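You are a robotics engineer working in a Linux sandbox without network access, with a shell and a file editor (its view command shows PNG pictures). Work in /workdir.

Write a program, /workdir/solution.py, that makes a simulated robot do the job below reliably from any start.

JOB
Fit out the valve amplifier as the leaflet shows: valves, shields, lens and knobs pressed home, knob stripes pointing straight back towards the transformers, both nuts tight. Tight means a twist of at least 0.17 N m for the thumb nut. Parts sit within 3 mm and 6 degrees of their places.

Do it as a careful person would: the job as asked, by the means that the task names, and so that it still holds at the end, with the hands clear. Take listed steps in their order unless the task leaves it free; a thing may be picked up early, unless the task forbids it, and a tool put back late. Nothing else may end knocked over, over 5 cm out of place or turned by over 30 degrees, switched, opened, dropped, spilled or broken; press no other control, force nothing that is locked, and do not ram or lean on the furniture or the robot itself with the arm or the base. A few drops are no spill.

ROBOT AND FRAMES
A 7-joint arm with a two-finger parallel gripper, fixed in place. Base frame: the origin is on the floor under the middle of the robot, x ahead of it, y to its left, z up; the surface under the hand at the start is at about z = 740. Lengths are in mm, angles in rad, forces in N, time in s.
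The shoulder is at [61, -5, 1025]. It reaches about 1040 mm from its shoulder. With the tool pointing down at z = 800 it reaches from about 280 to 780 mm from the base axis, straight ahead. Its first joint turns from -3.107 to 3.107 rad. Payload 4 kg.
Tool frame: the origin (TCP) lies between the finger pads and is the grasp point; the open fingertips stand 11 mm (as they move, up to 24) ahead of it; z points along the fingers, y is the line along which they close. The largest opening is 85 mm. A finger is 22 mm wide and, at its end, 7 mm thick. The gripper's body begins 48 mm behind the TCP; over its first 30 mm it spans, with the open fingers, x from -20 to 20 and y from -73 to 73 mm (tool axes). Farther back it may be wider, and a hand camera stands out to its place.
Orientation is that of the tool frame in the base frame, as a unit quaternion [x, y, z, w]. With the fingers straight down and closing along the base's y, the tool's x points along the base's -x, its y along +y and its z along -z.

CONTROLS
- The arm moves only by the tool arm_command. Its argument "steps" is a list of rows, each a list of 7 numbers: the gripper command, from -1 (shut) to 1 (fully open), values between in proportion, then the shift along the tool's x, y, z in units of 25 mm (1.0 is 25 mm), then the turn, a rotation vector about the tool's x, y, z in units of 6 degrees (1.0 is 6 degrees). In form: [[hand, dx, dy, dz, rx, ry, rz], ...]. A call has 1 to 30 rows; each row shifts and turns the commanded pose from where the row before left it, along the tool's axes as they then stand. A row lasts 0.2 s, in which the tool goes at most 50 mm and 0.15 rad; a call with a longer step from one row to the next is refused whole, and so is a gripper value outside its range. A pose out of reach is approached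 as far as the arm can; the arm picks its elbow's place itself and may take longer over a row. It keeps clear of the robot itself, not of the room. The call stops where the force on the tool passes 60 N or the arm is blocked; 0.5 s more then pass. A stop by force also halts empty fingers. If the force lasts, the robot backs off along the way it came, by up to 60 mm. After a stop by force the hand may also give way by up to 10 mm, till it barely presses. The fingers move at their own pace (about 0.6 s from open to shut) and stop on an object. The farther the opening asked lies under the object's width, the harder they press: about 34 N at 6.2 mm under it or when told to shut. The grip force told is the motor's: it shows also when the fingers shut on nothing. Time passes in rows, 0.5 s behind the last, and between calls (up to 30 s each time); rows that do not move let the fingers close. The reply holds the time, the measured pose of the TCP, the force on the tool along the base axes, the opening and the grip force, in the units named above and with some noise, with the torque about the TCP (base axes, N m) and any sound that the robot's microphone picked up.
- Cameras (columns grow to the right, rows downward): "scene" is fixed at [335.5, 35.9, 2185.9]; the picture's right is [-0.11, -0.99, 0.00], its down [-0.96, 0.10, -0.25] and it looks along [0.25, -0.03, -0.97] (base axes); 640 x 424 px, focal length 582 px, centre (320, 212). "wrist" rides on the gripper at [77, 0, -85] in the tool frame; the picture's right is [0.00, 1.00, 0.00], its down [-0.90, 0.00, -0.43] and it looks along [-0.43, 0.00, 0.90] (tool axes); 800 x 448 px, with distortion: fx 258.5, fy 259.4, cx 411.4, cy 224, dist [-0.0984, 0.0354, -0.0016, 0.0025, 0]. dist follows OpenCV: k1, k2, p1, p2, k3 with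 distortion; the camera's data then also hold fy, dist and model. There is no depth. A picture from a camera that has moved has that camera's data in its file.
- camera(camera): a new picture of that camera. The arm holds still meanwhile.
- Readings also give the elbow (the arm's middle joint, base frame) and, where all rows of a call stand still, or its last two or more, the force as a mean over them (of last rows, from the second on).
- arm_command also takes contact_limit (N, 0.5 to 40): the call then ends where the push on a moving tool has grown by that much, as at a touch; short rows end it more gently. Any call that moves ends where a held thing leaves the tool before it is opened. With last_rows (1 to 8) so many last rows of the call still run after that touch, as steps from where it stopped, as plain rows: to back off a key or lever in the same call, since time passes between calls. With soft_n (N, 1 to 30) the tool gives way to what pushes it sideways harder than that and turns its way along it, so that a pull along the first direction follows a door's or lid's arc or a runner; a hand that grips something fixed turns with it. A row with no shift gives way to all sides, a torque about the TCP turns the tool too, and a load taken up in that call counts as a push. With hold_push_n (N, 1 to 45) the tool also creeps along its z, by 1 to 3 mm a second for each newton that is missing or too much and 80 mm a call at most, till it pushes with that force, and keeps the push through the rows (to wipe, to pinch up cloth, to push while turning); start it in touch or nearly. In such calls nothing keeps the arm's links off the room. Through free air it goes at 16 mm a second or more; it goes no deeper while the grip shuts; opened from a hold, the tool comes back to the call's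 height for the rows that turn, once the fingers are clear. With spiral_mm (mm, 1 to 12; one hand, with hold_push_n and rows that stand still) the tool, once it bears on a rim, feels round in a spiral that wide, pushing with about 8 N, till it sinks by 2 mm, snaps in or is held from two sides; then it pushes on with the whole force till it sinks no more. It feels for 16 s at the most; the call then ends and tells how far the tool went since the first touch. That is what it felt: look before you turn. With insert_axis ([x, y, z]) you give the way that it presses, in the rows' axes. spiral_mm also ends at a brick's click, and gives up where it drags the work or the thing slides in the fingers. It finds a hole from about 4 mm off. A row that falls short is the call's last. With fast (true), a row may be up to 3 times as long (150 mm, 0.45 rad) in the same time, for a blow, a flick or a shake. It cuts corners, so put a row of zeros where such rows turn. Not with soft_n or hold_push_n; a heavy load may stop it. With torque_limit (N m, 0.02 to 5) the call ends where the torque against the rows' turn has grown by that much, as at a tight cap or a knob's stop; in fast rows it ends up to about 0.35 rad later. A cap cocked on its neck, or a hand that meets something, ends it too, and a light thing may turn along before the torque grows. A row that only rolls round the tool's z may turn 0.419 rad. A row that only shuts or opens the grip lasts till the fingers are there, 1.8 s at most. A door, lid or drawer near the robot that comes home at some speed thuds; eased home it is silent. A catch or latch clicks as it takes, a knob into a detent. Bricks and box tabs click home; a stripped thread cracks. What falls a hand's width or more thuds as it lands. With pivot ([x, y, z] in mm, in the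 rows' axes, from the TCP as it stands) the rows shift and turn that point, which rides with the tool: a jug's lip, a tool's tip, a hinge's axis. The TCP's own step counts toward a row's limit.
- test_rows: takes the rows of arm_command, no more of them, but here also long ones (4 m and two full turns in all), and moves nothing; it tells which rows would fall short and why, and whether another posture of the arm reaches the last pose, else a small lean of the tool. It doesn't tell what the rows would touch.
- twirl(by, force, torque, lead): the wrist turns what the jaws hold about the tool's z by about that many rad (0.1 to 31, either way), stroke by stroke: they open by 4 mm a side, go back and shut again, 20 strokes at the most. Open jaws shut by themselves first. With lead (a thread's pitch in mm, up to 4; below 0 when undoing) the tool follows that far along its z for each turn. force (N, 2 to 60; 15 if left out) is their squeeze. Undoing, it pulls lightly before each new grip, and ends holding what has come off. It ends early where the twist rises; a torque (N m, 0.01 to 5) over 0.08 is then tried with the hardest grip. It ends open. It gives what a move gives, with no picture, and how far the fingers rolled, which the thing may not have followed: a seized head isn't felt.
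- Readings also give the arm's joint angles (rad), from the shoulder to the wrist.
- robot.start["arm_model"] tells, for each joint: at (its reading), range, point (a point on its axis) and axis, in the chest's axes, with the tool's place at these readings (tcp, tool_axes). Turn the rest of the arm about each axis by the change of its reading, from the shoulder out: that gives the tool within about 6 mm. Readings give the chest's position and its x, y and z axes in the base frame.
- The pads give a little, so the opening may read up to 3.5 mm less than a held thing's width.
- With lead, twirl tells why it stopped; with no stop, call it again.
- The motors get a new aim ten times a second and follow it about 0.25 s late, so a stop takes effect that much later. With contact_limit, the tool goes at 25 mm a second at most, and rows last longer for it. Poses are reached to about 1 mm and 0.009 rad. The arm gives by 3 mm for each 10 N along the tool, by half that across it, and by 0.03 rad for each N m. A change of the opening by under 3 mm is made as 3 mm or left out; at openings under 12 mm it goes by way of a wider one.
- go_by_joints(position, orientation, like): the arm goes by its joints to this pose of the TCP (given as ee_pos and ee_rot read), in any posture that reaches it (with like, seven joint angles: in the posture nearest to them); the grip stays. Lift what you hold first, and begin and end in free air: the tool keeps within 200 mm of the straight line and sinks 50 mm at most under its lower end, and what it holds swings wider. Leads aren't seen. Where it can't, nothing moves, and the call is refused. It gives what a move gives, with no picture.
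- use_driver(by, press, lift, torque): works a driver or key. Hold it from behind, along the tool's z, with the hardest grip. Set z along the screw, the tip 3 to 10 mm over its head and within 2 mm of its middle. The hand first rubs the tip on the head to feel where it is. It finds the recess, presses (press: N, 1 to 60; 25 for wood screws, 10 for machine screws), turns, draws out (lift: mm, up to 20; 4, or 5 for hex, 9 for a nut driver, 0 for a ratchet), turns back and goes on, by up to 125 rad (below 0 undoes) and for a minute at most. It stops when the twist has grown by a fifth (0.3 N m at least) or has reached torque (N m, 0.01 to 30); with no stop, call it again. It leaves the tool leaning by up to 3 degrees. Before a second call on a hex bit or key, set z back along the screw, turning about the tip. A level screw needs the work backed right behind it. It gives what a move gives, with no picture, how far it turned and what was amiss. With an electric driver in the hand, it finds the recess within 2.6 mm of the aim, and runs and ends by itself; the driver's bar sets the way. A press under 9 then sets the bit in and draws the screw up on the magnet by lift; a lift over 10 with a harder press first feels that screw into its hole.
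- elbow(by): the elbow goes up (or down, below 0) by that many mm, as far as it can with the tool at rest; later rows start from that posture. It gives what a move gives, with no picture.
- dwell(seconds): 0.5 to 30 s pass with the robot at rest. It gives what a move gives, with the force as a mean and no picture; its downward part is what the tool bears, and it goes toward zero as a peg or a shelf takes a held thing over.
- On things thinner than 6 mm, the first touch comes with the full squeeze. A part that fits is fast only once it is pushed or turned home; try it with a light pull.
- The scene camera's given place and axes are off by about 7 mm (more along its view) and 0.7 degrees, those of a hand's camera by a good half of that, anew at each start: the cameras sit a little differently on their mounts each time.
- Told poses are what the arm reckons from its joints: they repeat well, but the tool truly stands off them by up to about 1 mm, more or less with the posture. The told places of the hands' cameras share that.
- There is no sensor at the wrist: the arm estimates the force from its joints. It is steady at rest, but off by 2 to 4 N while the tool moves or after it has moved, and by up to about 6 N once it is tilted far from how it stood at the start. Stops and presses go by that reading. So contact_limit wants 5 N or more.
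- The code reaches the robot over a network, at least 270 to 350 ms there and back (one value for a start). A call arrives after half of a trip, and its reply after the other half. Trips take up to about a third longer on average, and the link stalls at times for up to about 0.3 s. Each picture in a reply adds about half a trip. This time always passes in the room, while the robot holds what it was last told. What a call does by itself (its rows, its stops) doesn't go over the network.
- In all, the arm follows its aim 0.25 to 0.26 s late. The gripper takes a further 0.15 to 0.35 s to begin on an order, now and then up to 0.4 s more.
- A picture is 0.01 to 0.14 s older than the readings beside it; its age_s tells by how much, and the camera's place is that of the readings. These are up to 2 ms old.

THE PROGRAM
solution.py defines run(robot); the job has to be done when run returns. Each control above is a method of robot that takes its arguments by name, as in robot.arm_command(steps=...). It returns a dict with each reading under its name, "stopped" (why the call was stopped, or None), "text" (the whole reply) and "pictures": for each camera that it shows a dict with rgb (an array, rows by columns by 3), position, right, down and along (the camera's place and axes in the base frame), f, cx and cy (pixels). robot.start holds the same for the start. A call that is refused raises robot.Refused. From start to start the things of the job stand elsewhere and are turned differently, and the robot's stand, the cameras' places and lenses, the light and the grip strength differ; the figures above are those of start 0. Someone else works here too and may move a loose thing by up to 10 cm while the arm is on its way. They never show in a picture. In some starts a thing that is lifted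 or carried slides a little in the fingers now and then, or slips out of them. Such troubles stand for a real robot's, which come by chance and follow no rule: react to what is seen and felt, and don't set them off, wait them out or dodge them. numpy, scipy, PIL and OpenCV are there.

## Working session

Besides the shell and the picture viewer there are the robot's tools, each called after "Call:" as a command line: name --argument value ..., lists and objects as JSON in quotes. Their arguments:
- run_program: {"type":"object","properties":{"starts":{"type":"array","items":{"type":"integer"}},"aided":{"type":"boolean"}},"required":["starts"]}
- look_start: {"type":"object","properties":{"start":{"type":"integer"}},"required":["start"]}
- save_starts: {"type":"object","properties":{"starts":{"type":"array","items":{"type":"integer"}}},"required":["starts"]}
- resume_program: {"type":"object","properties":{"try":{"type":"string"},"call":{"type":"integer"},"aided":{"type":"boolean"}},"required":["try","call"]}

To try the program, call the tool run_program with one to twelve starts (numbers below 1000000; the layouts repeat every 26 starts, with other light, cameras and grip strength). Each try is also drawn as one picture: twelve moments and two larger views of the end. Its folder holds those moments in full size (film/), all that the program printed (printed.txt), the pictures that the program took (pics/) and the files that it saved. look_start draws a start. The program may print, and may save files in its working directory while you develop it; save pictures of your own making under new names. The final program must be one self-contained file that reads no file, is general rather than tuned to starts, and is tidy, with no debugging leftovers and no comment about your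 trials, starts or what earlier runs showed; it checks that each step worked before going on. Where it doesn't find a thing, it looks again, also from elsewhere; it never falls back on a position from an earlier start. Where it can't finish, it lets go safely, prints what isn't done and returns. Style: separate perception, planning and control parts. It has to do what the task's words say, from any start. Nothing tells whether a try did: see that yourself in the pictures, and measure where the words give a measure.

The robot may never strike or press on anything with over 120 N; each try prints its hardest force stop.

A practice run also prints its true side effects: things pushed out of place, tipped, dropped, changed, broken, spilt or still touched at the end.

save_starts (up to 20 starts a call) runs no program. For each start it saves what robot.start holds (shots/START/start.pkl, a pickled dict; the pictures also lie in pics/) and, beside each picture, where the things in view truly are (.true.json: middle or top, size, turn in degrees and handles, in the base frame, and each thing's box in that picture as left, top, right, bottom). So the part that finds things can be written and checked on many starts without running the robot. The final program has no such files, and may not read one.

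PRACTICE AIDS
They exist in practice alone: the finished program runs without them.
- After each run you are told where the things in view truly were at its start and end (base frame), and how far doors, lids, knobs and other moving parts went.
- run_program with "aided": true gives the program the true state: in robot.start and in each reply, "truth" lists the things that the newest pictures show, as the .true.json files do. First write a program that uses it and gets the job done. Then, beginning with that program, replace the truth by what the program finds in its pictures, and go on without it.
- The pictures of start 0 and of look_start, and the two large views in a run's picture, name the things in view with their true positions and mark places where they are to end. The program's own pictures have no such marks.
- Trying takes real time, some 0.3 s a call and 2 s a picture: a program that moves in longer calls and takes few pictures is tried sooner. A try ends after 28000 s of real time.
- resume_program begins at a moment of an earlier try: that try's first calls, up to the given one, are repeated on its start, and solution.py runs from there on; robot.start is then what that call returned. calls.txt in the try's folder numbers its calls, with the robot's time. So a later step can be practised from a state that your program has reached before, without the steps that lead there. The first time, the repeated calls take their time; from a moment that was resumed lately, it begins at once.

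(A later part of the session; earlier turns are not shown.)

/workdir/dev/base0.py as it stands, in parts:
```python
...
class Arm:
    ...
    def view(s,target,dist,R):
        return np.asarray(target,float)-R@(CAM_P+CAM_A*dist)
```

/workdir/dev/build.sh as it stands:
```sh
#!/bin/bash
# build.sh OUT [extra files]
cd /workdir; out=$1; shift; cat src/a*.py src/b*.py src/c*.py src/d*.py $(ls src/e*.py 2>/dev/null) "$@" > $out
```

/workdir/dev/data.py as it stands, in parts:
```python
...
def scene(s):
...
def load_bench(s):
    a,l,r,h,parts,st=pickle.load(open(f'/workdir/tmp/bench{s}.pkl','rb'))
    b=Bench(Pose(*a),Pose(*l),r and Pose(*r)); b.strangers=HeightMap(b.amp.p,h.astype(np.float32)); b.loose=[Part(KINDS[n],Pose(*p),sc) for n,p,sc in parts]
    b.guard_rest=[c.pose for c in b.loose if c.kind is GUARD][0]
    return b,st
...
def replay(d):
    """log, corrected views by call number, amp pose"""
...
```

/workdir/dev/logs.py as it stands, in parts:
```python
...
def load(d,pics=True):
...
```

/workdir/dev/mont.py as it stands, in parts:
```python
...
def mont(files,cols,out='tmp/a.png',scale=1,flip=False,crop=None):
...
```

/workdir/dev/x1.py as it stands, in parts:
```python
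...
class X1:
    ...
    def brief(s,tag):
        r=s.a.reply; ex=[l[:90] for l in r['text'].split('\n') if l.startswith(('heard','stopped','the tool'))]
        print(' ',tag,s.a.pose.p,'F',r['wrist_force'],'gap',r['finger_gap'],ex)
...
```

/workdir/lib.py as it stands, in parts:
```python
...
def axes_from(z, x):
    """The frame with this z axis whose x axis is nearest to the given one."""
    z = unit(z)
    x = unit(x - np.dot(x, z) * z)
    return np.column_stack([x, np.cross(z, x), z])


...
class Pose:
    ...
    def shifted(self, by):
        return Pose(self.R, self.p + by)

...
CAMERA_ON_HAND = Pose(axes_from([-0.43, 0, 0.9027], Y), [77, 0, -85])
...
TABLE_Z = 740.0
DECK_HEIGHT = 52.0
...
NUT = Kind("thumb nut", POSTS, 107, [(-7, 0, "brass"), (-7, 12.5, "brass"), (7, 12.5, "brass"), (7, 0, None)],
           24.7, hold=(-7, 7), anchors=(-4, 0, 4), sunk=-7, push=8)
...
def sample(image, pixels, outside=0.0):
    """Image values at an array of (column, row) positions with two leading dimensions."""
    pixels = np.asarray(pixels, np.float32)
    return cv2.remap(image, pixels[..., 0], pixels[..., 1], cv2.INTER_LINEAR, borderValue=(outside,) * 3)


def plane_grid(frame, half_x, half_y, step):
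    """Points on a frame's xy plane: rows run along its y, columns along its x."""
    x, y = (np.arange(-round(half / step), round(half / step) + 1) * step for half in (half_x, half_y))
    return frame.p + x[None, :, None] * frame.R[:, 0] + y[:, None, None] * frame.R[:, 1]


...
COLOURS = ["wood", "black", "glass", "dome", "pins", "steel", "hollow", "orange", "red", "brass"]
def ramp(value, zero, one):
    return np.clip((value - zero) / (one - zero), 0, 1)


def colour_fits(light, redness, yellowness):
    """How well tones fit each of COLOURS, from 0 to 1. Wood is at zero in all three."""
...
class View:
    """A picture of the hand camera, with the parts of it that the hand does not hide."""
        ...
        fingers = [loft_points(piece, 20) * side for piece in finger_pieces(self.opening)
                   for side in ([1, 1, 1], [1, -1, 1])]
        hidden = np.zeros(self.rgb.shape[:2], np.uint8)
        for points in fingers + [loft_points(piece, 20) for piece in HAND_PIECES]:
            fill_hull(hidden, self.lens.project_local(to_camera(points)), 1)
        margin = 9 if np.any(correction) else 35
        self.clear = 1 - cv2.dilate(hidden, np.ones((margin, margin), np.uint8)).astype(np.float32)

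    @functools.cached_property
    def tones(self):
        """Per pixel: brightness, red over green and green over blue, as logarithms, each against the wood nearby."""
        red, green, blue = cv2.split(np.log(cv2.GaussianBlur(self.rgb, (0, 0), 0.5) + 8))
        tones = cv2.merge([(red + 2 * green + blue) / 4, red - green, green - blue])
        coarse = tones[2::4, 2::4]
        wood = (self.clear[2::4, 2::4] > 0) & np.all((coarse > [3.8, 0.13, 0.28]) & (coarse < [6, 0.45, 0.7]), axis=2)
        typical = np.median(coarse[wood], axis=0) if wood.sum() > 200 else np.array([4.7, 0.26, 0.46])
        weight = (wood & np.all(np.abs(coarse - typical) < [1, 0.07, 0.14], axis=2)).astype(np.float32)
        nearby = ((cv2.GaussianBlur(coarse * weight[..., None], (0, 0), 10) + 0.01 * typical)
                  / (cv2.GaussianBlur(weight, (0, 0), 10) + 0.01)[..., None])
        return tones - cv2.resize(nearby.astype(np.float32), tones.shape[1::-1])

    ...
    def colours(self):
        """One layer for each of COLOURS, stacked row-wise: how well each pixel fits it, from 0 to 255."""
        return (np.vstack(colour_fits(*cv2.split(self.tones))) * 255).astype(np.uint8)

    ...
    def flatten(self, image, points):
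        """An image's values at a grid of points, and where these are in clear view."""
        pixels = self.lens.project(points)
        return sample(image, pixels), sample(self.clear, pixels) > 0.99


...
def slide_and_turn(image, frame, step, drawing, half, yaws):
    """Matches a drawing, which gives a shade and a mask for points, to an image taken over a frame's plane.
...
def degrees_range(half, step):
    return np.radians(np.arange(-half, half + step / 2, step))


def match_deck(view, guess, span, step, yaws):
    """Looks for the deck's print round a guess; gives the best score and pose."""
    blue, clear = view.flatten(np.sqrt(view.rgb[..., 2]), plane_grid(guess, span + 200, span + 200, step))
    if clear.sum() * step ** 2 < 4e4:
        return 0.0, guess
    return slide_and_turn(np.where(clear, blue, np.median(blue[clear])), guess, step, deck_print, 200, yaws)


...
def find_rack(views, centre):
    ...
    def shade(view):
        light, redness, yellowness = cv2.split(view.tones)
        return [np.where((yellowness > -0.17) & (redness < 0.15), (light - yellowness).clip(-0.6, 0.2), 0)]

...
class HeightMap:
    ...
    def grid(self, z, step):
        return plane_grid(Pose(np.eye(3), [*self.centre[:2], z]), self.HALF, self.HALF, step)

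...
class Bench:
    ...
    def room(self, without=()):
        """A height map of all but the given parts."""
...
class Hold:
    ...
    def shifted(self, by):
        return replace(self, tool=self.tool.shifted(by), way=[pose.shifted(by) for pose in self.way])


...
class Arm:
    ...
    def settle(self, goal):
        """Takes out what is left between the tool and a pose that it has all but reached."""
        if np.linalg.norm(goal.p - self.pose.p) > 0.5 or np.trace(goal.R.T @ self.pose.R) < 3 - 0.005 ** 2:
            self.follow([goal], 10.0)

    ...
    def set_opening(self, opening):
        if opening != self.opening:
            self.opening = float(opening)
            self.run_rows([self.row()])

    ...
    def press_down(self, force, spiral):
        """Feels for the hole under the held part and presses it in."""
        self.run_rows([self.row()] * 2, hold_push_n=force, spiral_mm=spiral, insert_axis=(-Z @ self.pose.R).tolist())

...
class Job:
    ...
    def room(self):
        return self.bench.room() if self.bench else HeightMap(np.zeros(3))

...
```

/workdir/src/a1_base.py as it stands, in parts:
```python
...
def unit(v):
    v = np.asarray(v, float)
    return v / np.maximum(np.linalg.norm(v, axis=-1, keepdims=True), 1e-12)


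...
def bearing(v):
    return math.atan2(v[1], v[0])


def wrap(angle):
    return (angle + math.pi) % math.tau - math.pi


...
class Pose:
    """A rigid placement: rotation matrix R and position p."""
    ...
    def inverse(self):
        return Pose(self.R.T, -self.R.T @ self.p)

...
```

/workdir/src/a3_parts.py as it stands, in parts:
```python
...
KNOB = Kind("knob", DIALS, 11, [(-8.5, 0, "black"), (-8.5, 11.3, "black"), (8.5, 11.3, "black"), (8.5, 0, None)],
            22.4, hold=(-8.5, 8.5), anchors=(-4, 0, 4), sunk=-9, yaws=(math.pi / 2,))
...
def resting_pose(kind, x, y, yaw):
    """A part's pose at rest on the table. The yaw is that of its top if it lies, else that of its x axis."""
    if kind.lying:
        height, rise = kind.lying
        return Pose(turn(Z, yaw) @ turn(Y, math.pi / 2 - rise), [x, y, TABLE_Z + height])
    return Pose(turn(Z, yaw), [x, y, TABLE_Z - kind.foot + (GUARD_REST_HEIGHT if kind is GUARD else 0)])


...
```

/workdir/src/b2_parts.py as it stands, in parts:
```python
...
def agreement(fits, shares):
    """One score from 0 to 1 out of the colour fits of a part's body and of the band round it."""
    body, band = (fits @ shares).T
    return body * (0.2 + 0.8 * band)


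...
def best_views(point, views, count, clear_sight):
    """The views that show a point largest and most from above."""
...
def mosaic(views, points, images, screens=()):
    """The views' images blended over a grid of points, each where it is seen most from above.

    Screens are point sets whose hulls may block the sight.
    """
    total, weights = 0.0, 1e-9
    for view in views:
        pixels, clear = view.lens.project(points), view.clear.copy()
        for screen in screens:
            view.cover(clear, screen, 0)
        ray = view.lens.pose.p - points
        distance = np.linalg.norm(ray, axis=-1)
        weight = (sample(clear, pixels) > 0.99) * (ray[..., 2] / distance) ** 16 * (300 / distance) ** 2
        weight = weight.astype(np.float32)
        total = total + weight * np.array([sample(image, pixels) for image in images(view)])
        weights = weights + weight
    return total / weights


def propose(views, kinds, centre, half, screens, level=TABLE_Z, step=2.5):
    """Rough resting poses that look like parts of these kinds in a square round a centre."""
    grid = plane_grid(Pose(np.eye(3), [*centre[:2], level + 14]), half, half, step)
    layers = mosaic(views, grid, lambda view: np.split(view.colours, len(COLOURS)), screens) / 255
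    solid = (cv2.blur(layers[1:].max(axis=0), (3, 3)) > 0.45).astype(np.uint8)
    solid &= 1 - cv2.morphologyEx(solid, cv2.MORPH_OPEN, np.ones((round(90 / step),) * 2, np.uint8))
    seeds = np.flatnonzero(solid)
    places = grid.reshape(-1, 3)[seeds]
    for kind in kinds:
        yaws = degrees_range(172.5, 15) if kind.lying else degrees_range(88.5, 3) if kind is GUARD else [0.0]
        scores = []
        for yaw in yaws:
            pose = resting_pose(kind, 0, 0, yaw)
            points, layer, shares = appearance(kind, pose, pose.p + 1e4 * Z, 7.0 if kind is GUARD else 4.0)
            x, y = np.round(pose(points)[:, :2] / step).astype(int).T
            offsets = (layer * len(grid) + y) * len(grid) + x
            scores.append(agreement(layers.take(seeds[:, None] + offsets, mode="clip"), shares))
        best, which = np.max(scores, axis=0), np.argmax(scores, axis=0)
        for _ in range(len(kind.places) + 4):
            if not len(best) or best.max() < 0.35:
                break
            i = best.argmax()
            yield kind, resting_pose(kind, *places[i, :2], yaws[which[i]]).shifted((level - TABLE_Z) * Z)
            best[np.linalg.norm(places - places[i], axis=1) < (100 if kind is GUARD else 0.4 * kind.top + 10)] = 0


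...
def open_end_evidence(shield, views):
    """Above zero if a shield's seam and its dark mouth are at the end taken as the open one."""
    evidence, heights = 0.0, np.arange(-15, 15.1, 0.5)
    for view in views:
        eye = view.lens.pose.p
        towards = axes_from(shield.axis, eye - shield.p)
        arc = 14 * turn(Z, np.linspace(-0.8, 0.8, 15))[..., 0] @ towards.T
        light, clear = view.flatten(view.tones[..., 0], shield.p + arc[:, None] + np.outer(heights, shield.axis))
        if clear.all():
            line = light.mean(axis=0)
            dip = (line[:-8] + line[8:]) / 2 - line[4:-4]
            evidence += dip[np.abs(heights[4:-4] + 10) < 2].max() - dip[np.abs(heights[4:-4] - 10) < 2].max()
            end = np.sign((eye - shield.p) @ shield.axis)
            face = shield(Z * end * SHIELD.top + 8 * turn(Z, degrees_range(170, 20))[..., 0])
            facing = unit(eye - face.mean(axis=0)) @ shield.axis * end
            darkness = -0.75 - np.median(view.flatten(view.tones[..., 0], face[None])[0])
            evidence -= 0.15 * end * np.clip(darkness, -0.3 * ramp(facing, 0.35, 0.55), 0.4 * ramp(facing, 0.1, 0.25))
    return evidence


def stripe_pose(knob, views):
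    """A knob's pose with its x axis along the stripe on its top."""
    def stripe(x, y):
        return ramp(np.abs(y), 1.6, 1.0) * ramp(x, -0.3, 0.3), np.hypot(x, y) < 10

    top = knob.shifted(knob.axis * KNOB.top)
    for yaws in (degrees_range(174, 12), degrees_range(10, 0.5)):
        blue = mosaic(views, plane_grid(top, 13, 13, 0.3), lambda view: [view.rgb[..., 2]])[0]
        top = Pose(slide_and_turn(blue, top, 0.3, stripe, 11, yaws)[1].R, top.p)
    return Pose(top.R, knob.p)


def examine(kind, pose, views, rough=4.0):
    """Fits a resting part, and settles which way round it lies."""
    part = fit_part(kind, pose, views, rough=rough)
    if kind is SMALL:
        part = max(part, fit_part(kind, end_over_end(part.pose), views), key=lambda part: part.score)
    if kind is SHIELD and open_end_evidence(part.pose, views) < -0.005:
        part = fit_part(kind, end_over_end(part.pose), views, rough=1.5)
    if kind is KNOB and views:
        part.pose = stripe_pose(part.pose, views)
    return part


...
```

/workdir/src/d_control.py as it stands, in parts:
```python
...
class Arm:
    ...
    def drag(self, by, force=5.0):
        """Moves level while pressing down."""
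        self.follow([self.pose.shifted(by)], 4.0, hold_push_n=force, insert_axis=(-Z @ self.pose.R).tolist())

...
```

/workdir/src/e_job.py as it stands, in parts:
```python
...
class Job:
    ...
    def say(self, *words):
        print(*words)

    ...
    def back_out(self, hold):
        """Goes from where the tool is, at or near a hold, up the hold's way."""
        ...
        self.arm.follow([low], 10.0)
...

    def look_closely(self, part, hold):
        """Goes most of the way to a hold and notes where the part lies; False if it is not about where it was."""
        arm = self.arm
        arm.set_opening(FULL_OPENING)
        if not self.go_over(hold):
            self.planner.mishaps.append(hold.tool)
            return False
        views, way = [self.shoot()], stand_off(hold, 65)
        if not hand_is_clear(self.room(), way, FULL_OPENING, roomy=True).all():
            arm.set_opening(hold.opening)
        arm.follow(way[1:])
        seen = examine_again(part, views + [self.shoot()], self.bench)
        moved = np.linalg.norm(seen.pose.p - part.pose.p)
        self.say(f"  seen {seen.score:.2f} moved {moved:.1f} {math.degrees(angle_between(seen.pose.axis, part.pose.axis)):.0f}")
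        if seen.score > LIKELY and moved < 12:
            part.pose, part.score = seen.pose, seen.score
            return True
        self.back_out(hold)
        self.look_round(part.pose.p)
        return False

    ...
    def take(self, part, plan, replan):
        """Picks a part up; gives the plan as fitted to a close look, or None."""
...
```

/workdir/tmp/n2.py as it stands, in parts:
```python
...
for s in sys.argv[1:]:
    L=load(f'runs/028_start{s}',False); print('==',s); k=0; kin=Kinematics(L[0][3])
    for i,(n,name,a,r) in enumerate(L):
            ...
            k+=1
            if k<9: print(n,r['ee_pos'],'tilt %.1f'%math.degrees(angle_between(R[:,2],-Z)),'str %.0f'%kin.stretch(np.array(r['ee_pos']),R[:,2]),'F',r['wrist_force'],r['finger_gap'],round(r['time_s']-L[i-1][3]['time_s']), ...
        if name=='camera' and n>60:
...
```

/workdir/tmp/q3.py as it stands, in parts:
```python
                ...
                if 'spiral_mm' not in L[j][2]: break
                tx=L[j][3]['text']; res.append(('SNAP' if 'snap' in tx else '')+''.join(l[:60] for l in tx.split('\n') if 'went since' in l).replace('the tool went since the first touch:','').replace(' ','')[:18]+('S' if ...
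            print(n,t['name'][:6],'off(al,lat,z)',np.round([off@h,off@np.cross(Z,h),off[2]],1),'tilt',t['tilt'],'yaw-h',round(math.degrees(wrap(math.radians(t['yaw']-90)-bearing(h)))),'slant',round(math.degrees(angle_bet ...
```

```bash
cd /workdir && cat > dev/brief.sh <<'EOF'
#!/bin/bash
# brief.sh RUNDIR [from-regex] [width]
cut -c1-120 $1/say.txt | sed "s/\['.*//" | awk -v pat="${2:-.}" '$0~pat{on=1} on' | sed -E 's/\[ +/[/g; s/ +\]/]/g' | awk '/touch /{n++; z=$NF; sub(/\]/,"",z); if(n<8) t=t" "z; next} {if(n){print "t"n":"t; n=0;t=""} print}' | grep -v -e " push " | sed -E 's/gap (\S+) off.*/gap \1/; s/^[0-9]+ +(seen|gap|press|twirl|laid)/\1/; s/press \[\S+ +\S+ +(\S+)\] (.).*/p\1\2/; s/ moved//' | tr -s ' ' | tr '\n' ';' | sed -E 's/;([0-9]+ [a-z]+ [a-z]* ?(\(|fetch|shove|search))/\n\1/g' | cut -c1-${3:-260}; echo
EOF
chmod +x dev/brief.sh; for s in 7 10 8 17; do echo == $s; dev/brief.sh runs/028_start$s knob; done
```

```text
== 7
246 knob (-108, -85) fit [340. -63.] 3.5;seen 0.71 0.4 0;gap 0.0;t1: 0.5;p0.5F;t26: 10.2 10.1 10.3 10.2 9.9 9.7 10.2;laid [-0.6 0.1 -1.]
366 knob (-108, -85) fit [400. -202.] 2.8;seen 0.87 0.5 0;gap 0.4;t1: 8.9;p-1.6T
399 knob (78, -85) fit [457. -345.] 2.6;seen 0.66 0.9 0;gap 0.0;t1: 9.2;p-0.8T
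432 knob (-46, -85) fit [334. 451.] 2.9;seen 0.66 0.7 0;gap 0.4;t1: -0.1;p-0.2F;t26: 9.5 9.3 9.1 9.3 9.2 9.3 9.4;laid [-0.4 -1.1 -2.5]
551 knob (-46, -85) fit [334. 448.] 3.8;seen 0.83 0.5 0;gap 0.4;563 lost 0.0 [335. 446. 872.]
571 knob (-46, -85) fit [335. 446.] 3.6;seen 0.90 0.1 0;gap 0.4;t1: 0.;p-1.5T
599 knob (16, -85) fit [549. -412.] 3.4;seen 0.83 0.4 0;gap 0.4;t1: 0.8;p-0.4T
627 lamp lens (124, -85) fit [501. -317.] 3.7;seen 0.77 0.8 0;gap 0.2;t1: 0.2;p0.2F;t26: 7.6 -0.3 7.9 7.8 6.4 0.1 7.6;laid [-0.5 -0.1 -2.6]
747 lamp lens (124, -85) fit [435. -301.] 3.9;seen 0.78 0.8 0;gap 0.2;t1: 2.2;p1.T;

== 10
503 knob (-108, -85) fit [514. -326.] 4.8;seen 0.56 0.8 0;gap 0.4;t1: 10.3;p0.4T
538 knob (-46, -85) fit [584. -381.] 2.8;seen 0.62 1.8 0;gap 0.4;t1: 10.3;p-0.7T
571 knob (16, -85) fit [623. -462.] 3.4;seen 0.70 1.7 0;gap 0.4;t1: 11.8;p11.5F;t1: 2.1;p0.6T
608 knob fetch [672. -514.] 2.9;seen 0.87 1.5 0;gap 0.4;laid [0.7 -0.3 -0.5]
629 knob (78, -85) fit [435. -385.] 2.9;seen 0.89 0.5 0;gap 0.4;t1: 11.3;p11.3F;t1: 10.6;p-0.4T
669 lamp lens (124, -85) fit [475. -601.] 4.3;seen 0.73 0.5 0;gap 0.3;t1: 3.;p1.5T;

== 8
123 knob (78, -85) fit [444. -220.] 2.9;seen 0.61 0.8 0;gap 0.5;t1: 10.8;p10.8F;t1: 10.2;p-0.1T
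162 knob (16, -85) fit [494. -300.] 2.9;seen 0.60 1.1 0;gap 0.5;t1: 12.;p1.2T
197 knob (-46, -85) fit [569. -394.] 3.4;seen 0.87 0.2 0;gap 0.5;t1: 9.7;p9.6F;t26: 10.5 10.4 10.5 10.5 9.9 10.6 10.4;laid [0.5 -0.2 -1.2]
313 knob (-46, -85) fit [516. -321.] 3.7;seen 0.91 0.4 0;gap 0.5;t1: 1.8;p0.6T
342 knob (-108, -85) fit [700. -456.] 3.5;seen 0.77 0.8 0;gap 0.1;t1: 10.;p10.F;t26: 9.9 10.2 9.9 10. 10.1 9.8 10.1;laid [-0.6 0.1 -1.6]
461 knob (-108, -85) fit [505. 180.] 2.6;seen 0.65 0.4 0;gap 0.5;t1: 0.3;p-0.9T
489 lamp lens (124, -85) fit [410. -365.] 3.8;seen 0.79 0.5 0;gap 0.3;t1: 7.;p-0.7T;

== 17
124 knob (78, -85) fit [579. -319.] 2.5;seen 0.88 0.8 0;gap 0.4;t1: 10.2;p9.8F;t4: 10.3 10.3 10.4 0.7;p0.8F;t22: 10.4 10.3 10.2 10.2 10.2 10.3 10.2;laid [-0.7 -0.1 -1.3]
240 knob (78, -85) fit [386. -410.] 2.6;seen 0.90 0.4 0;gap 0.4;t1: 10.1;p9.6F;t6: 10.8 10.6 11. 9.6 10.9 1.1;p1.2F;t20: 11. 11. 10.7 10.7 10.7 10.8 10.8;laid [-0.5 -1.2 -0.7]
360 knob (78, -85) fit [385. -412.] 2.7;seen 0.69 0.8 0;gap 0.0;t1: 10.5;p10.5F;t1: 9.4;p9.5F;t2: 10.5 0.8;p-0.5T
407 knob (16, -85) fit [568. -380.] 3.6;seen 0.58 1.1 0;gap 0.4;t1: 10.8;p10.8F;t1: 9.5;p-0.5T
446 knob (-46, -85) fit [564. -503.] 4.4;seen 0.84 0.9 0;gap 0.4;t1: 10.8;p10.8F;t1: 9.9;p-0.3T
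486 knob (-108, -85) fit [644. -429.] 3.1;seen 0.77 0.3 0;gap 0.4;t1: 9.8;p-0.7T
519 lamp lens (124, -85) fit [592. -448.] 3.9;seen 0.77 0.4 0;gap 0.3;t1: 1.1;p-0.2T;
```

```bash
cd /workdir && dev/build.sh lib.py; cat > tmp/f1.py <<'EOF'
import sys,resource; sys.path.insert(0,'.')
from dev.data import *
L=load('runs/028_start13')
for n,name,a,r in L:
    if isinstance(r,dict) and 'ee_pos' in r and (n>14): print(n,name,r['ee_pos'],np.round(r['joint angles'],2),r.get('stopped'))
    elif isinstance(r,str): print(n,name,np.round(a['position']),r[:200])
EOF
python tmp/f1.py
```

```text
16 go_by_joints [396.2, -379.7, 1086.3] [-0.83  0.12  0.05  1.73 -0.07  0.77  0.13] None
17 go_by_joints [566.8, 43.6, 1086.1] [ 0.07  0.13 -0.02  1.73  0.    0.77  0.  ] None
18 go_by_joints [329.4, 435.4, 1086.4] [ 0.97  0.13 -0.08  1.72  0.07  0.76 -0.12] None
19 go_by_joints [-129.  480. 1088.] it found no way there; nothing moved
20 arm_command [-128.3, 481.6, 1087.6] [ 1.15  0.3  -1.09  1.68  0.58  0.87 -0.6 ] None
22 go_by_joints [373.0, 368.9, 1056.6] [ 0.37  0.12 -0.59  1.88  0.24  0.64 -0.24] None
23 go_by_joints [501.6, -134.9, 1085.4] [-0.29 -0.08  0.04  2.07 -0.11  0.42  0.15] None
25 go_by_joints [471.8, 220.2, 1085.2] [ 0.46 -0.06 -0.07  2.06  0.14  0.42 -0.2 ] None
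27 go_by_joints [516.6, -132.3, 1082.7] [-0.15 -0.04  0.14  2.03 -0.04  0.43  0.07] None
28 go_by_joints [298.0, -426.2, 1085.5] [-0.9  -0.02  0.25  2.02 -0.31  0.43  0.42] None
30 go_by_joints [546.6, 45.2, 1080.1] [-0.24  0.01 -0.32  1.99 -0.01  0.44  0.01] None
31 go_by_joints [219.4, 471.6, 1085.5] [ 0.88  0.03 -0.45  1.97  0.35  0.44 -0.45] None
33 go_by_joints [503.8, 234.9, 1075.9] [ 0.43  0.05 -0.09  1.96  0.13  0.44 -0.19] None
34 go_by_joints [552.2, -133.7, 1071.6] [-0.06  0.07  0.24  1.94 -0.12  0.46  0.11] None
35 go_by_joints [334.6, -443.0, 1074.0] [-0.68  0.09  0.43  1.92 -0.3   0.47  0.34] None
36 go_by_joints [-45.6, -518.0, 1085.0] [-1.17  0.09  0.75  1.92 -0.51  0.48  0.61] None
38 go_by_joints [407.3, -389.3, 1069.1] [-0.56  0.1   0.36  1.91 -0.24  0.48  0.3 ] None
39 go_by_joints [578.6, 43.6, 1063.6] [ 0.15  0.11  0.07  1.9  -0.    0.48  0.01] None
40 go_by_joints [337.9, 443.7, 1069.3] [ 0.76  0.12 -0.32  1.89  0.26  0.48 -0.3 ] None
41 go_by_joints [-135.  502. 1085.] it found no way there; nothing moved
42 arm_command [-134.2, 503.0, 1085.6] [ 1.03  0.3  -1.2   1.86  0.9   0.61 -0.91] None
```

```bash
cd /workdir && cat > tmp/f1.py <<'EOF'
import sys,resource; sys.path.insert(0,'.')
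from dev.data import *
L=load('runs/028_start13'); fs=[]
for n,name,a,r in L:
    if name=='camera':
        p=r['pictures']['wrist']; view=View(p,85,np.zeros(6)); fs.append(p['file'])
        ahead = Pose(np.eye(3), np.append(view.lens.pose.p[:2] * 1.3, TABLE_Z + DECK_HEIGHT))
        s0, rough = match_deck(view, ahead, 600, 5.0, degrees_range(177, 6))
        score, pose = match_deck(view, rough, 20, 2.0, degrees_range(6, 1))
        print(n,round(s0,2),round(score,2),pose.p,round(math.degrees(bearing(pose.R[:,0]))))
mont(fs[:4],2,scale=.8)
EOF
python tmp/f1.py
```

```text
2 0.54 0.58 [498.95 -51.07 792.  ] 176
4 0.52 0.51 [498.28 -56.96 792.  ] 178
7 0.53 0.48 [  58.89 -953.7   792.  ] -180
10 0.52 0.33 [-166.5  1168.79  792.  ] 171
15 0.56 0.54 [-537.93 -549.46  792.  ] 89
21 0.58 0.36 [388.49 608.43 792.  ] -99
24 0.48 0.46 [ 364.84 -587.67  792.  ] 179
26 0.53 0.5 [456.87 556.01 792.  ] -89
29 0.53 0.34 [ -40.18 -705.88  792.  ] -3
32 0.54 0.34 [350.7  482.86 792.  ] -160
37 0.57 0.51 [-540.01 -554.88  792.  ] 75
43 0.57 0.0 [283.44 612.96 792.  ] 165
```

View /workdir/tmp/a.png

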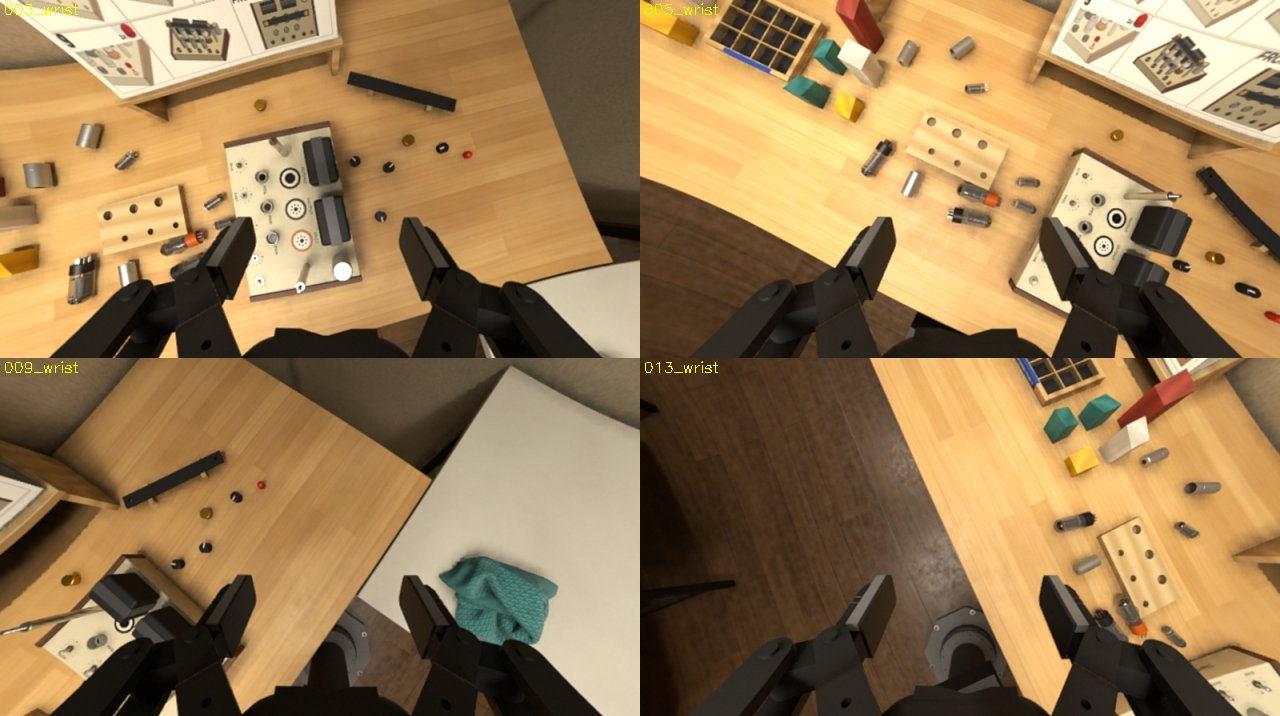

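```bash
cd /workdir && cat > tmp/k1.py <<'EOF'
import sys; sys.path.insert(0,'.')
from dev.data import *
ims=[]
for s in (7,10,8,17,2,1):
    d=f'runs/028_start{s}'; L,V,amp=replay(d); last=None; R={n:(name,a,r) for n,name,a,r in L}
    for line in open(d+'/say.txt'):
        w=line.split()
        if w[1]=='knob' and ' fit ' in line:
            n=int(w[0]); ns=[c for c in V.calls if c>n][:6]; xy=[float(x) for x in line.split('[')[1].split(']')[0].split()]
            def tr(c,p): return min([t for t in V[c].truth if 'knob' in t['name']],key=lambda t:np.linalg.norm(np.array(t['centre'])[:len(p)]-p))
            t=tr(ns[1],xy); p=examine(KNOB,resting_pose(KNOB,*xy,0),[V[c] for c in ns[:2]])
            e=lambda pose,t:round(math.degrees(wrap(bearing(pose.R[:,0])-math.radians(t['yaw']+90))),1)
            h=unit(V[ns[1]].lens.pose.R[:,1]*[1,1,0]); err=p.pose.p-t['centre']
            out=f'{s} {n} table: score {p.score:.2f} err along {err@h:.1f} across {err@np.cross(Z,h):.1f} yaw {e(p.pose,t)}'
            c=ns[5]; tool=V[c].lens.pose@V[c].lens.error.inverse()@CAMERA_ON_HAND.inverse(); t=tr(c,tool([0,0,20]))
            if 805<t['centre'][2]<840:
                q=stripe_pose(Pose(np.eye(3),t['centre']),[V[c]]); out+=f' | hand yaw err {e(q,t)} true off {math.degrees(wrap(math.radians(t["yaw"])-bearing(amp.R[:,0]))):.0f} tilt {t["tilt"]}'
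                im,_=V[c].flatten(V[c].rgb,plane_grid(Pose(amp.R,np.array(t['centre'])+8.5*Z),16,16,.2)); ims.append(im[:,:,::-1].astype(np.uint8))
            print(out)
mont(ims[:32],8)
EOF
python tmp/k1.py
```

```text
7 246 table: score 0.71 err along -0.6 across -0.1 yaw 0.0 | hand yaw err -113.0 true off -1 tilt 0
7 366 table: score 0.87 err along -0.3 across -0.8 yaw 0.5 | hand yaw err 1.5 true off -1 tilt 0
7 399 table: score 0.66 err along -0.7 across -0.4 yaw 0.0 | hand yaw err 1.0 true off 0 tilt 0
7 432 table: score 0.66 err along -0.8 across 0.4 yaw -1.5 | hand yaw err 0.0 true off 0 tilt 1
7 551 table: score 0.83 err along -0.9 across -0.9 yaw 0.0
7 571 table: score 0.90 err along 0.2 across -0.5 yaw 0.0 | hand yaw err -0.5 true off -14 tilt 1
7 599 table: score 0.83 err along -0.8 across -0.0 yaw 0.5 | hand yaw err -0.5 true off 0 tilt 0
10 503 table: score 0.56 err along 0.7 across 0.2 yaw -1.5 | hand yaw err 0.0 true off -0 tilt 0
10 538 table: score 0.61 err along -1.5 across 0.8 yaw 1.0 | hand yaw err 0.5 true off -0 tilt 1
10 571 table: score 0.70 err along -0.4 across 0.7 yaw -0.5 | hand yaw err 0.0 true off -0 tilt 0
10 629 table: score 0.89 err along -2.1 across -0.5 yaw 1.0 | hand yaw err -2.5 true off 4 tilt 0
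8 123 table: score 0.61 err along -1.8 across -1.2 yaw 0.5 | hand yaw err -2.5 true off 0 tilt 0
8 162 table: score 0.60 err along -2.1 across 0.0 yaw 0.0 | hand yaw err -0.5 true off 0 tilt 0
8 197 table: score 0.87 err along 0.4 across 0.1 yaw -1.0 | hand yaw err -1.5 true off 1 tilt 0
8 313 table: score 0.91 err along 0.3 across -0.6 yaw 2.0 | hand yaw err 1.0 true off -2 tilt 0
8 342 table: score 0.77 err along -1.7 across 0.6 yaw 0.5 | hand yaw err 2.0 true off 0 tilt 1
8 461 table: score 0.65 err along -1.5 across -1.1 yaw 1.0 | hand yaw err 1.0 true off 0 tilt 0
17 124 table: score 0.87 err along -0.2 across -0.5 yaw -2.0 | hand yaw err 3.0 true off 1 tilt 0
17 240 table: score 0.90 err along 0.4 across -0.3 yaw 1.5 | hand yaw err 0.0 true off -2 tilt 0
17 360 table: score 0.69 err along -0.9 across 0.8 yaw -1.0 | hand yaw err -1.0 true off 1 tilt 0
17 407 table: score 0.58 err along -1.8 across 0.5 yaw -1.5 | hand yaw err 1.5 true off 1 tilt 0
17 446 table: score 0.84 err along -0.7 across -0.1 yaw 0.0 | hand yaw err -2.0 true off -1 tilt 0
17 486 table: score 0.77 err along -0.3 across -0.7 yaw -1.0 | hand yaw err 0.5 true off 2 tilt 0
2 127 table: score 0.78 err along -0.1 across 0.7 yaw 0.5 | hand yaw err 9.0 true off -1 tilt 0
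2 166 table: score 0.58 err along 0.8 across -0.8 yaw 0.0 | hand yaw err 18.0 true off -0 tilt 0
2 200 table: score 0.56 err along 0.1 across 0.1 yaw -1.0 | hand yaw err 0.0 true off -0 tilt 0
2 237 table: score 0.85 err along -0.6 across -0.2 yaw -0.5 | hand yaw err 0.0 true off -0 tilt 0
1 122 table: score 0.82 err along 0.2 across -0.9 yaw -1.0 | hand yaw err 5.0 true off 2 tilt 0
1 156 table: score 0.66 err along -0.5 across -0.7 yaw 1.0 | hand yaw err -0.5 true off -0 tilt 1
1 304 table: score 0.78 err along -0.6 across -0.2 yaw 0.0 | hand yaw err -1.0 true off 2 tilt 0
1 336 table: score 0.81 err along -0.6 across -0.5 yaw 0.0 | hand yaw err -2.0 true off 4 tilt 1
1 452 table: score 0.85 err along 0.0 across -0.7 yaw 0.5 | hand yaw err 2.0 true off -1 tilt 0
1 485 table: score 0.79 err along 0.1 across 0.7 yaw 0.5
1 506 table: score 0.78 err along 0.5 across 0.4 yaw 1.0 | hand yaw err -1.5 true off -1 tilt 1
```

View /workdir/tmp/a.png

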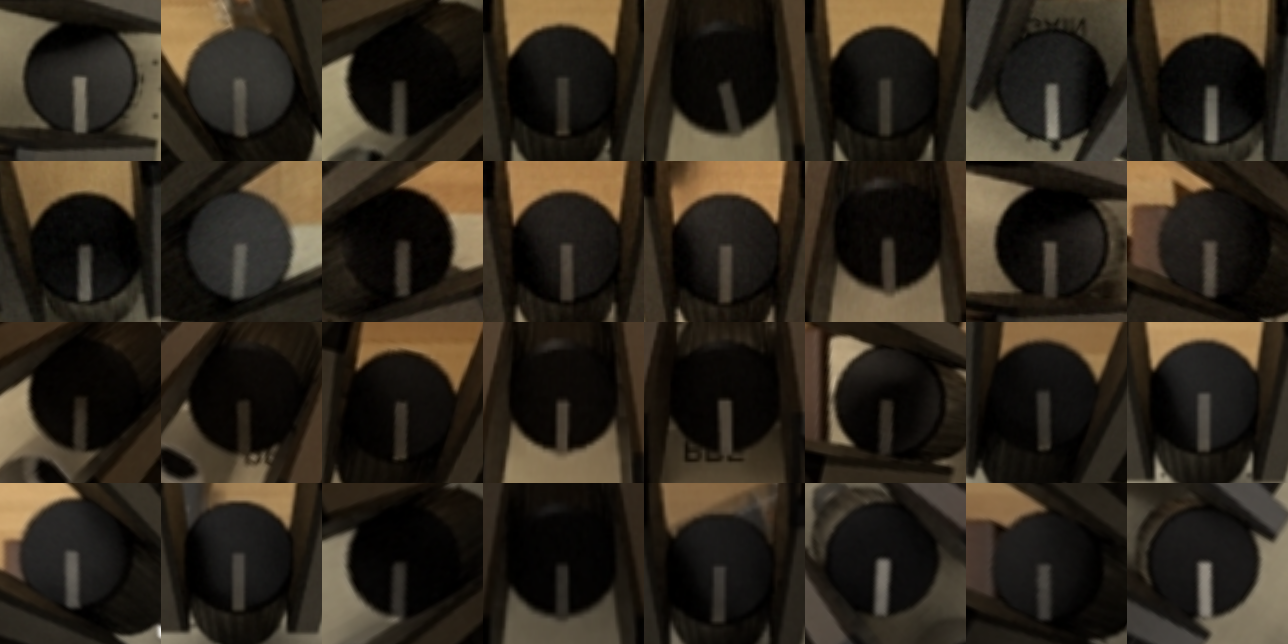

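```bash
cd /workdir && python - <<'EOF'
s=open('src/b2_parts.py').read()
a=s.index('def stripe_pose'); b=s.index('def examine(')
s=s[:a]+'''def stripe_pose(knob, view, spread=174):
    """A knob's pose with its x axis along the stripe on its top, which is sought within so many degrees; or None."""
    def stripe(x, y):
        return ramp(np.abs(y), 1.5, 0.9) * ramp(x, -0.3, 0.3), (np.hypot(x, y) < 9.7) & (np.abs(y) < 5.5) & (x > -5)

    top = knob.shifted(knob.axis * KNOB.top)
    for half, yaws in ((15, degrees_range(spread, 6)), (11.5, degrees_range(6, 0.5))):
        blue, _ = view.flatten(view.rgb[..., 2].astype(np.float32), plane_grid(top, half, half, 0.25))
        score, top = slide_and_turn(blue, top, 0.25, stripe, 10, yaws)
    return Pose(top.R, knob.p) if score > 0.6 else None


'''+s[b:]
s=s.replace('''        part.pose = stripe_pose(part.pose, views)
''','''        nearest = min(views, key=lambda view: np.linalg.norm(view.lens.pose.p - pose.p))
        part.pose = stripe_pose(part.pose, nearest) or part.pose
''')
open('src/b2_parts.py','w').write(s)
EOF
dev/build.sh lib.py; sed -i 's/q=stripe_pose(Pose(np.eye(3),t\[.centre.\]),\[V\[c\]\])/q=stripe_pose(Pose(amp.R@turn(Z,math.pi\/2),np.array(t["centre"])+[1,-1,1]),V[c],36)/' tmp/k1.py; python tmp/k1.py | awk '{printf "%s/%s ", $12, $17}'; cat > tmp/k2.py <<'EOF'
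import sys; sys.path.insert(0,'.')
from dev.data import *
E=[]
for s in range(0,26,2):
    V,amp,parts,T,st=scene(s); b,_=load_bench(s); room=b.room()
    for k,pose,t in parts:
        if k is KNOB:
            vs=best_views(pose.p,V,4,room.clear_sight); p=examine(KNOB,Pose(np.eye(3),pose.p),vs)
            E.append(round(math.degrees(wrap(bearing(p.pose.R[:,0])-bearing(pose.R[:,0])))))
print(E)
EOF
python tmp/k2.py
```

```text
-0.5/1.0 0.5/1.0 0.5/0.5 1.0/-0.0 -1.5/ 0.5/-0.5 -0.5/-0.0 -1.0/0.0 0.0/0.0 -1.0/0.0 -1.5/-1.0 -0.5/0.5 0.0/-0.0 0.0/-1.0 -0.5/-0.5 1.5/-0.0 -0.5/-0.0 0.5/-0.5 0.0/2.0 0.0/-1.0 -2.5/-1.0 -0.5/-1.5 1.0/-2.0 1.5/1.1 -0.5/0.1 -0.5/0.1 0.5/0.1 -1.5/0.6 0.5/0.1 -0.5/-1.9 0.5/-0.9 -1.5/1.1 0.5/ -0.5/0.6 [2, -1, 0, 0, 0, 4, 2, -2, -1, 1, -2, 0, 2, 0, -2, 0, 2, 1, 3, 0, -2, -1, -2, -1, 0, -1, 0, 2, 0, -1, 0, 0, -1, -1, 2, 1, 1, 1, 0, -2, 0, 3, 2, 0, 0, 2, -2, 0, -1, -2, 0, -2]
```

```bash
cd /workdir && cat > tmp/h1.py <<'EOF'
import sys; sys.path.insert(0,'.')
from dev.data import *
L=load('runs/020_start0',False); k=0
for i,(n,name,a,r) in enumerate(L):
    if 'spiral_mm' in a and 'spiral_mm' not in L[i+1][2]:
        q=L[i+1][3]; p=L[i-1][3]
        print(n,a['hold_push_n'],np.subtract(r['ee_pos'],p['ee_pos']).round(1),r['wrist_force'],'next',np.subtract(q['ee_pos'],r['ee_pos']).round(1),q['wrist_force'],q['finger_gap'],'snap' in r['text'], round(r['time_s']-p['time_s']), r['text'].split('since the first touch')[-1][:150].replace('\n',' ') if k<3 else ''); k+=1
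EOF
python tmp/h1.py
```

```text
58 28 [-1.2  0.3 -9. ] [-2.0, -0.7, 2.2] next [ 0.7  0.2 -0.9] [-2.8, -0.8, 1.1] 44.7 True 4 : [-1.0, 0.2, -8.8] chest position: [-0.2, -0.0, 1024.8] chest axes: [[1.0, 0.0, 0.0], [0.0, 1.0, 0.0], [0.0, 0.0, 1.0]] heard: snap stopped in row 2:
106 28 [-1.1 -0.2 -9. ] [-1.2, 2.2, 2.5] next [ 0.1 -0.1  0.1] [-1.5, 1.6, 2.7] 45.2 True 4 : [-0.6, -0.3, -8.5] chest position: [-0.2, -0.0, 1024.8] chest axes: [[1.0, 0.0, 0.0], [0.0, 1.0, 0.0], [0.0, 0.0, 1.0]] heard: snap stopped in row 2
134 28 [-1.7 -3.2 -0.2] [5.0, 5.1, 9.1] next [-4.8 -4.4 10.1] [0.4, 1.3, 0.5] 38.0 False 17 : [-1.4, -3.0, -0.3] chest position: [-0.3, 0.1, 1024.8] chest axes: [[1.0, 0.0, 0.0001], [0.0, 1.0, -0.0001], [-0.0001, 0.0001, 1.0]]
168 28 [ 0.4 -3.4  0.5] [-0.3, 4.4, 10.6] next [-5.  -7.2  8.2] [-0.6, 0.4, -0.1] 38.0 False 17 
203 28 [-6.  -2.5  0.5] [3.6, 4.5, 8.9] next [-4.5 -6.9  9.7] [1.2, -0.3, 0.9] 37.7 False 17 
237 28 [-5.6  0.5 -1.2] [1.2, -5.0, 8.0] next [-1.8  5.2 11.1] [-0.5, 1.7, -0.5] 38.5 False 17 
272 28 [-5.6  0.6 -0.6] [4.1, 0.7, 8.6] next [-3.2  1.3  0.4] [6.8, -0.2, -12.9] 38.7 False 17 
307 28 [-1.9 -2.1 -0.6] [3.4, 7.7, 6.5] next [ -7.3 -10.6   8.3] [0.5, 0.6, -1.2] 38.7 False 17 
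342 28 [ 1.3 -2.7  0.1] [3.6, 11.0, 8.5] next [-4.8 -6.4  9.7] [-0.3, 7.9, 0.8] 38.7 False 17 
377 28 [-0.2 -3.8 -0.9] [3.7, 10.3, 9.3] next [-3.7 -4.5 10.3] [0.9, 6.5, 2.4] 38.5 False 17 
412 28 [-4.1  1.9  0.6] [-3.0, -5.1, 11.1] next [ 1.8  4.5 11.6] [1.6, -1.7, 0.5] 38.7 False 17 
447 28 [ 0.8 -3.9 -1. ] [0.6, 6.0, 9.5] next [-2.1 -2.1 10.3] [1.3, 3.3, 1.4] 38.5 False 17 
482 28 [-5.4  2.2 -0.1] [-3.7, -8.5, 11.4] next [ 0.7 11.1 12.1] [0.6, 0.1, 1.5] 38.7 False 17 
516 28 [-3.4  1.4 -1.8] [-1.6, -5.2, 10.4] next [ 0.1  5.9 12.5] [-1.2, 0.3, -0.2] 38.7 False 17 
551 28 [ 4.3 -0.3 -0.3] [-4.7, 1.2, 9.5] next [ 0.5 -1.7 11.6] [0.8, 1.5, 0.4] 38.7 False 17 
584 28 [  1.2  -0.8 -10.5] [-2.1, 0.2, 1.9] next [ 0.9 -0.2 -1.2] [-0.4, 0.3, 0.0] 49.1 True 4 
613 24.0 [-1.7 -6.4 -0.3] [2.7, 4.5, 12.5] next [-2.5 -3.3  8.2] [1.3, 3.4, -0.2] 20.0 False 17 
646 24.0 [  0.   -2.4 -12.7] [1.0, -0.6, 0.6] next [-0.1 -0.1  0. ] [-0.2, -0.2, 0.0] 34.8 True 5 
672 24.0 [ -1.6  -2.4 -13.1] [-2.6, 1.1, 3.5] next [-0.1 -0.2 -0.2] [-3.2, 0.2, 2.4] 34.8 True 5 
728 24.0 [ -2.   -0.8 -12.4] [2.4, -1.0, 2.5] next [-0.1  0.1  0. ] [2.1, -0.8, 1.8] 34.8 True 5 
754 24.0 [ -0.1  -1.8 -13.1] [1.2, 0.4, 1.0] next [0. 0. 0.] [0.1, 0.5, 0.3] 42.4 True 6 
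```

```bash
cd /workdir && python - <<'EOF'
def sub(path, old, new):
    s=open(path).read(); assert s.count(old)==1,(path,old,s.count(old)); open(path,'w').write(s.replace(old,new))
sub('src/e_job.py','''            arm.set_opening(hold.opening)
            if confirmed == 2:
                break
            rolled = Pose(axes_from(hold.tool.axis, arm.pose.R[:, 0]), hold.tool.p)
            arm.settle(rolled)
        self.back_out(hold)
''','''            if arm.gap < NUT.width + 6:
                arm.set_opening(hold.opening)
            rolled = axes_from(hold.tool.axis, arm.pose.R[:, 0])
            if confirmed == 2:
                break
            arm.settle(Pose(rolled, hold.tool.p))
        self.back_out(replace(hold, way=[Pose(rolled, pose.p) for pose in hold.way]))
''')
sub('src/b1_view.py','''    @functools.cached_property
    def tones(self):''','''    def tones(self):''')
sub('src/b1_view.py','''colour_fits(*cv2.split(self.tones))''','''colour_fits(*cv2.split(self.tones()))''')
sub('src/b3_room.py','''cv2.split(view.tones)''','''cv2.split(view.tones())''')
sub('src/b2_parts.py','''        eye = view.lens.pose.p
        towards''','''        eye, brightness = view.lens.pose.p, view.tones()[..., 0]
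        towards''')
s=open('src/b2_parts.py').read().replace('view.flatten(view.tones[..., 0],','view.flatten(brightness,')
s=s.replace('''            scores.append(agreement(layers.take(seeds[:, None] + offsets, mode="clip"), shares))
''','''            scores.append(np.concatenate([agreement(layers.take(some[:, None] + offsets, mode="clip"), shares)
                                          for some in np.array_split(seeds, 16)]))
''').replace('''        total = total + weight * np.array([sample(image, pixels) for image in images(view)])
''','''        total += weight * np.array([sample(image, pixels) for image in images(view)])
''')
s=s.replace('''    layers = mosaic(views, grid, lambda view: np.split(view.colours, len(COLOURS)), screens) / 255
''','''    layers = mosaic(views, grid.astype(np.float32), lambda view: np.split(view.colours, len(COLOURS)), screens) / 255
''')
open('src/b2_parts.py','w').write(s)
EOF
dev/build.sh lib.py; python tmp/mem.py | head -12
cat > dev/knobs.py <<'EOF'


_fill = Job.fill
def _skip(self, kind, place):
    if kind is KNOB and len(self.bench.fitted) < 2: _fill(self, kind, place)
Job.fill = _skip
TEST_TWIST = math.radians(9)
DEV_LIMIT = 400
EOF
dev/build.sh solution.py dev/knobs.py dev/wrap.py
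```

```text
import 90 90 0.6
pics 112 112 0.8
views 138 138 0.8
amp 143 153 1.7
cal 148 153 6.1
leaf 239 239 7.1
rack 240 240 8.9
parts 256 296 22.1
strangers 266 296 23.1
del 266 296 23.1
fit 267 296 23.8
shove 287 296 24.5
```

Call:
run_program --starts '[13]' --aided true

```text
start 13: the program ran to its end; ended at 236 s after 117 calls; force stops 0; side effects: none; picture: runs/029_start13/film.png
truly, at the start (base frame, mm): valve amplifier middle [499.0, -55.0, 821.0], turned 177.0 degrees; valve guard middle [693.0, -358.0, 757.0], turned -120.0 degrees; small valve middle [507.0, 102.0, 750.0], turned 3.0 degrees; small valve middle [707.0, 309.0, 750.0], turned -150.0 degrees; small valve middle [558.0, 116.0, 750.0], turned 19.0 degrees; output valve middle [465.0, 439.0, 755.0], turned -101.0 degrees; output valve middle [436.0, 199.0, 755.0], turned 14.0 degrees; rectifier valve middle [487.0, 201.0, 758.0], turned -173.0 degrees; valve shield middle [718.0, 495.0, 754.0], turned 180.0 degrees; valve shield middle [786.0, 382.0, 754.0], turned -25.0 degrees; valve shield middle [447.0, 344.0, 754.0], turned -180.0 degrees; amplifier knob middle [435.0, -233.0, 748.0], turned 87.0 degrees; amplifier knob middle [533.0, -279.0, 748.0], turned -151.0 degrees; amplifier knob middle [565.0, -211.0, 748.0], turned -61.0 degrees; amplifier knob middle [545.0, -412.0, 748.0], turned 4.0 degrees; lamp lens middle [515.0, -467.0, 748.0], turned -84.0 degrees
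truly, at the end (base frame, mm): valve amplifier middle [499.0, -55.0, 821.0], turned 177.0 degrees; valve guard middle [693.0, -358.0, 757.0], turned -120.0 degrees; small valve middle [507.0, 102.0, 750.0], turned 3.0 degrees; small valve middle [707.0, 309.0, 750.0], turned -150.0 degrees; small valve middle [558.0, 116.0, 750.0], turned 19.0 degrees; output valve middle [465.0, 439.0, 755.0], turned -101.0 degrees; output valve middle [436.0, 199.0, 755.0], turned 14.0 degrees; rectifier valve middle [487.0, 201.0, 758.0], turned -173.0 degrees; valve shield middle [718.0, 495.0, 754.0], turned 180.0 degrees; valve shield middle [786.0, 382.0, 754.0], turned -25.0 degrees; valve shield middle [447.0, 344.0, 754.0], turned -180.0 degrees; amplifier knob middle [612.0, 24.0, 803.0], turned 168.0 degrees; amplifier knob middle [533.0, -279.0, 748.0], turned -151.0 degrees; amplifier knob middle [550.0, 27.0, 803.0], turned 164.0 degrees; amplifier knob middle [545.0, -412.0, 748.0], turned 4.0 degrees; lamp lens middle [515.0, -467.0, 748.0], turned -84.0 degrees
```

```bash
cd /workdir && cat runs/029_start13/say.txt | cut -c1-200
```

```text
37 knob (-108, -85) fit [ 435. -233.] 2.7
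42   seen 0.57 moved 0.6 0
46   gap 0.3 off [ 0.1  0.6 -0.1]
55   stripe 0.0
58   touch [ 0.7 -0.1  9.3]
65    push 18 10.2
66   press [ 0.1  0.1 -0.9] True
67   stripe -9.5
68   twist chest axes: [[1.0, 0.0, 0.0], [0.0, 1.0, 0.0], [0.0, 0.0, 1.0]]
69   stripe -9.5
70   twist chest axes: [[1.0, 0.0, 0.0], [0.0, 1.0, 0.0], [0.0, 0.0, 1.0]]
71   stripe -9.0
72   twist chest axes: [[1.0, 0.0, 0.0], [0.0, 1.0, 0.0], [0.0, 0.0, 1.0]]
73   stripe -9.0
74   twist chest axes: [[1.0, 0.0, 0.0], [0.0, 1.0, 0.0], [0.0, 0.0, 1.0]]
78 knob (-46, -85) fit [ 565. -211.] 3.7
83   seen 0.70 moved 0.6 0
88   gap 0.3 off [ 0.4  0.5 -0.4]
97   stripe 2.5
100   touch [ 0.2 -0.8  0.5]
104    push 23 1.5
105   press [ 0.3 -1.  -0.9] True
106   stripe -11.5
107   twist chest axes: [[1.0, 0.0, 0.0], [0.0, 1.0, 0.0], [0.0, 0.0, 1.0]]
108   stripe -9.0
109   twist chest axes: [[1.0, 0.0, 0.0], [0.0, 1.0, 0.0], [0.0, 0.0, 1.0]]
110   stripe -12.0
111   twist chest axes: [[1.0, 0.0, -0.0001], [0.0, 1.0, 0.0], [0.0001, 0.0, 1.0]]
112   stripe -12.0
113   twist chest axes: [[1.0, 0.0, -0.0002], [0.0, 1.0, 0.0001], [0.0002, -0.0001, 1.0]]
peak MB 297
```

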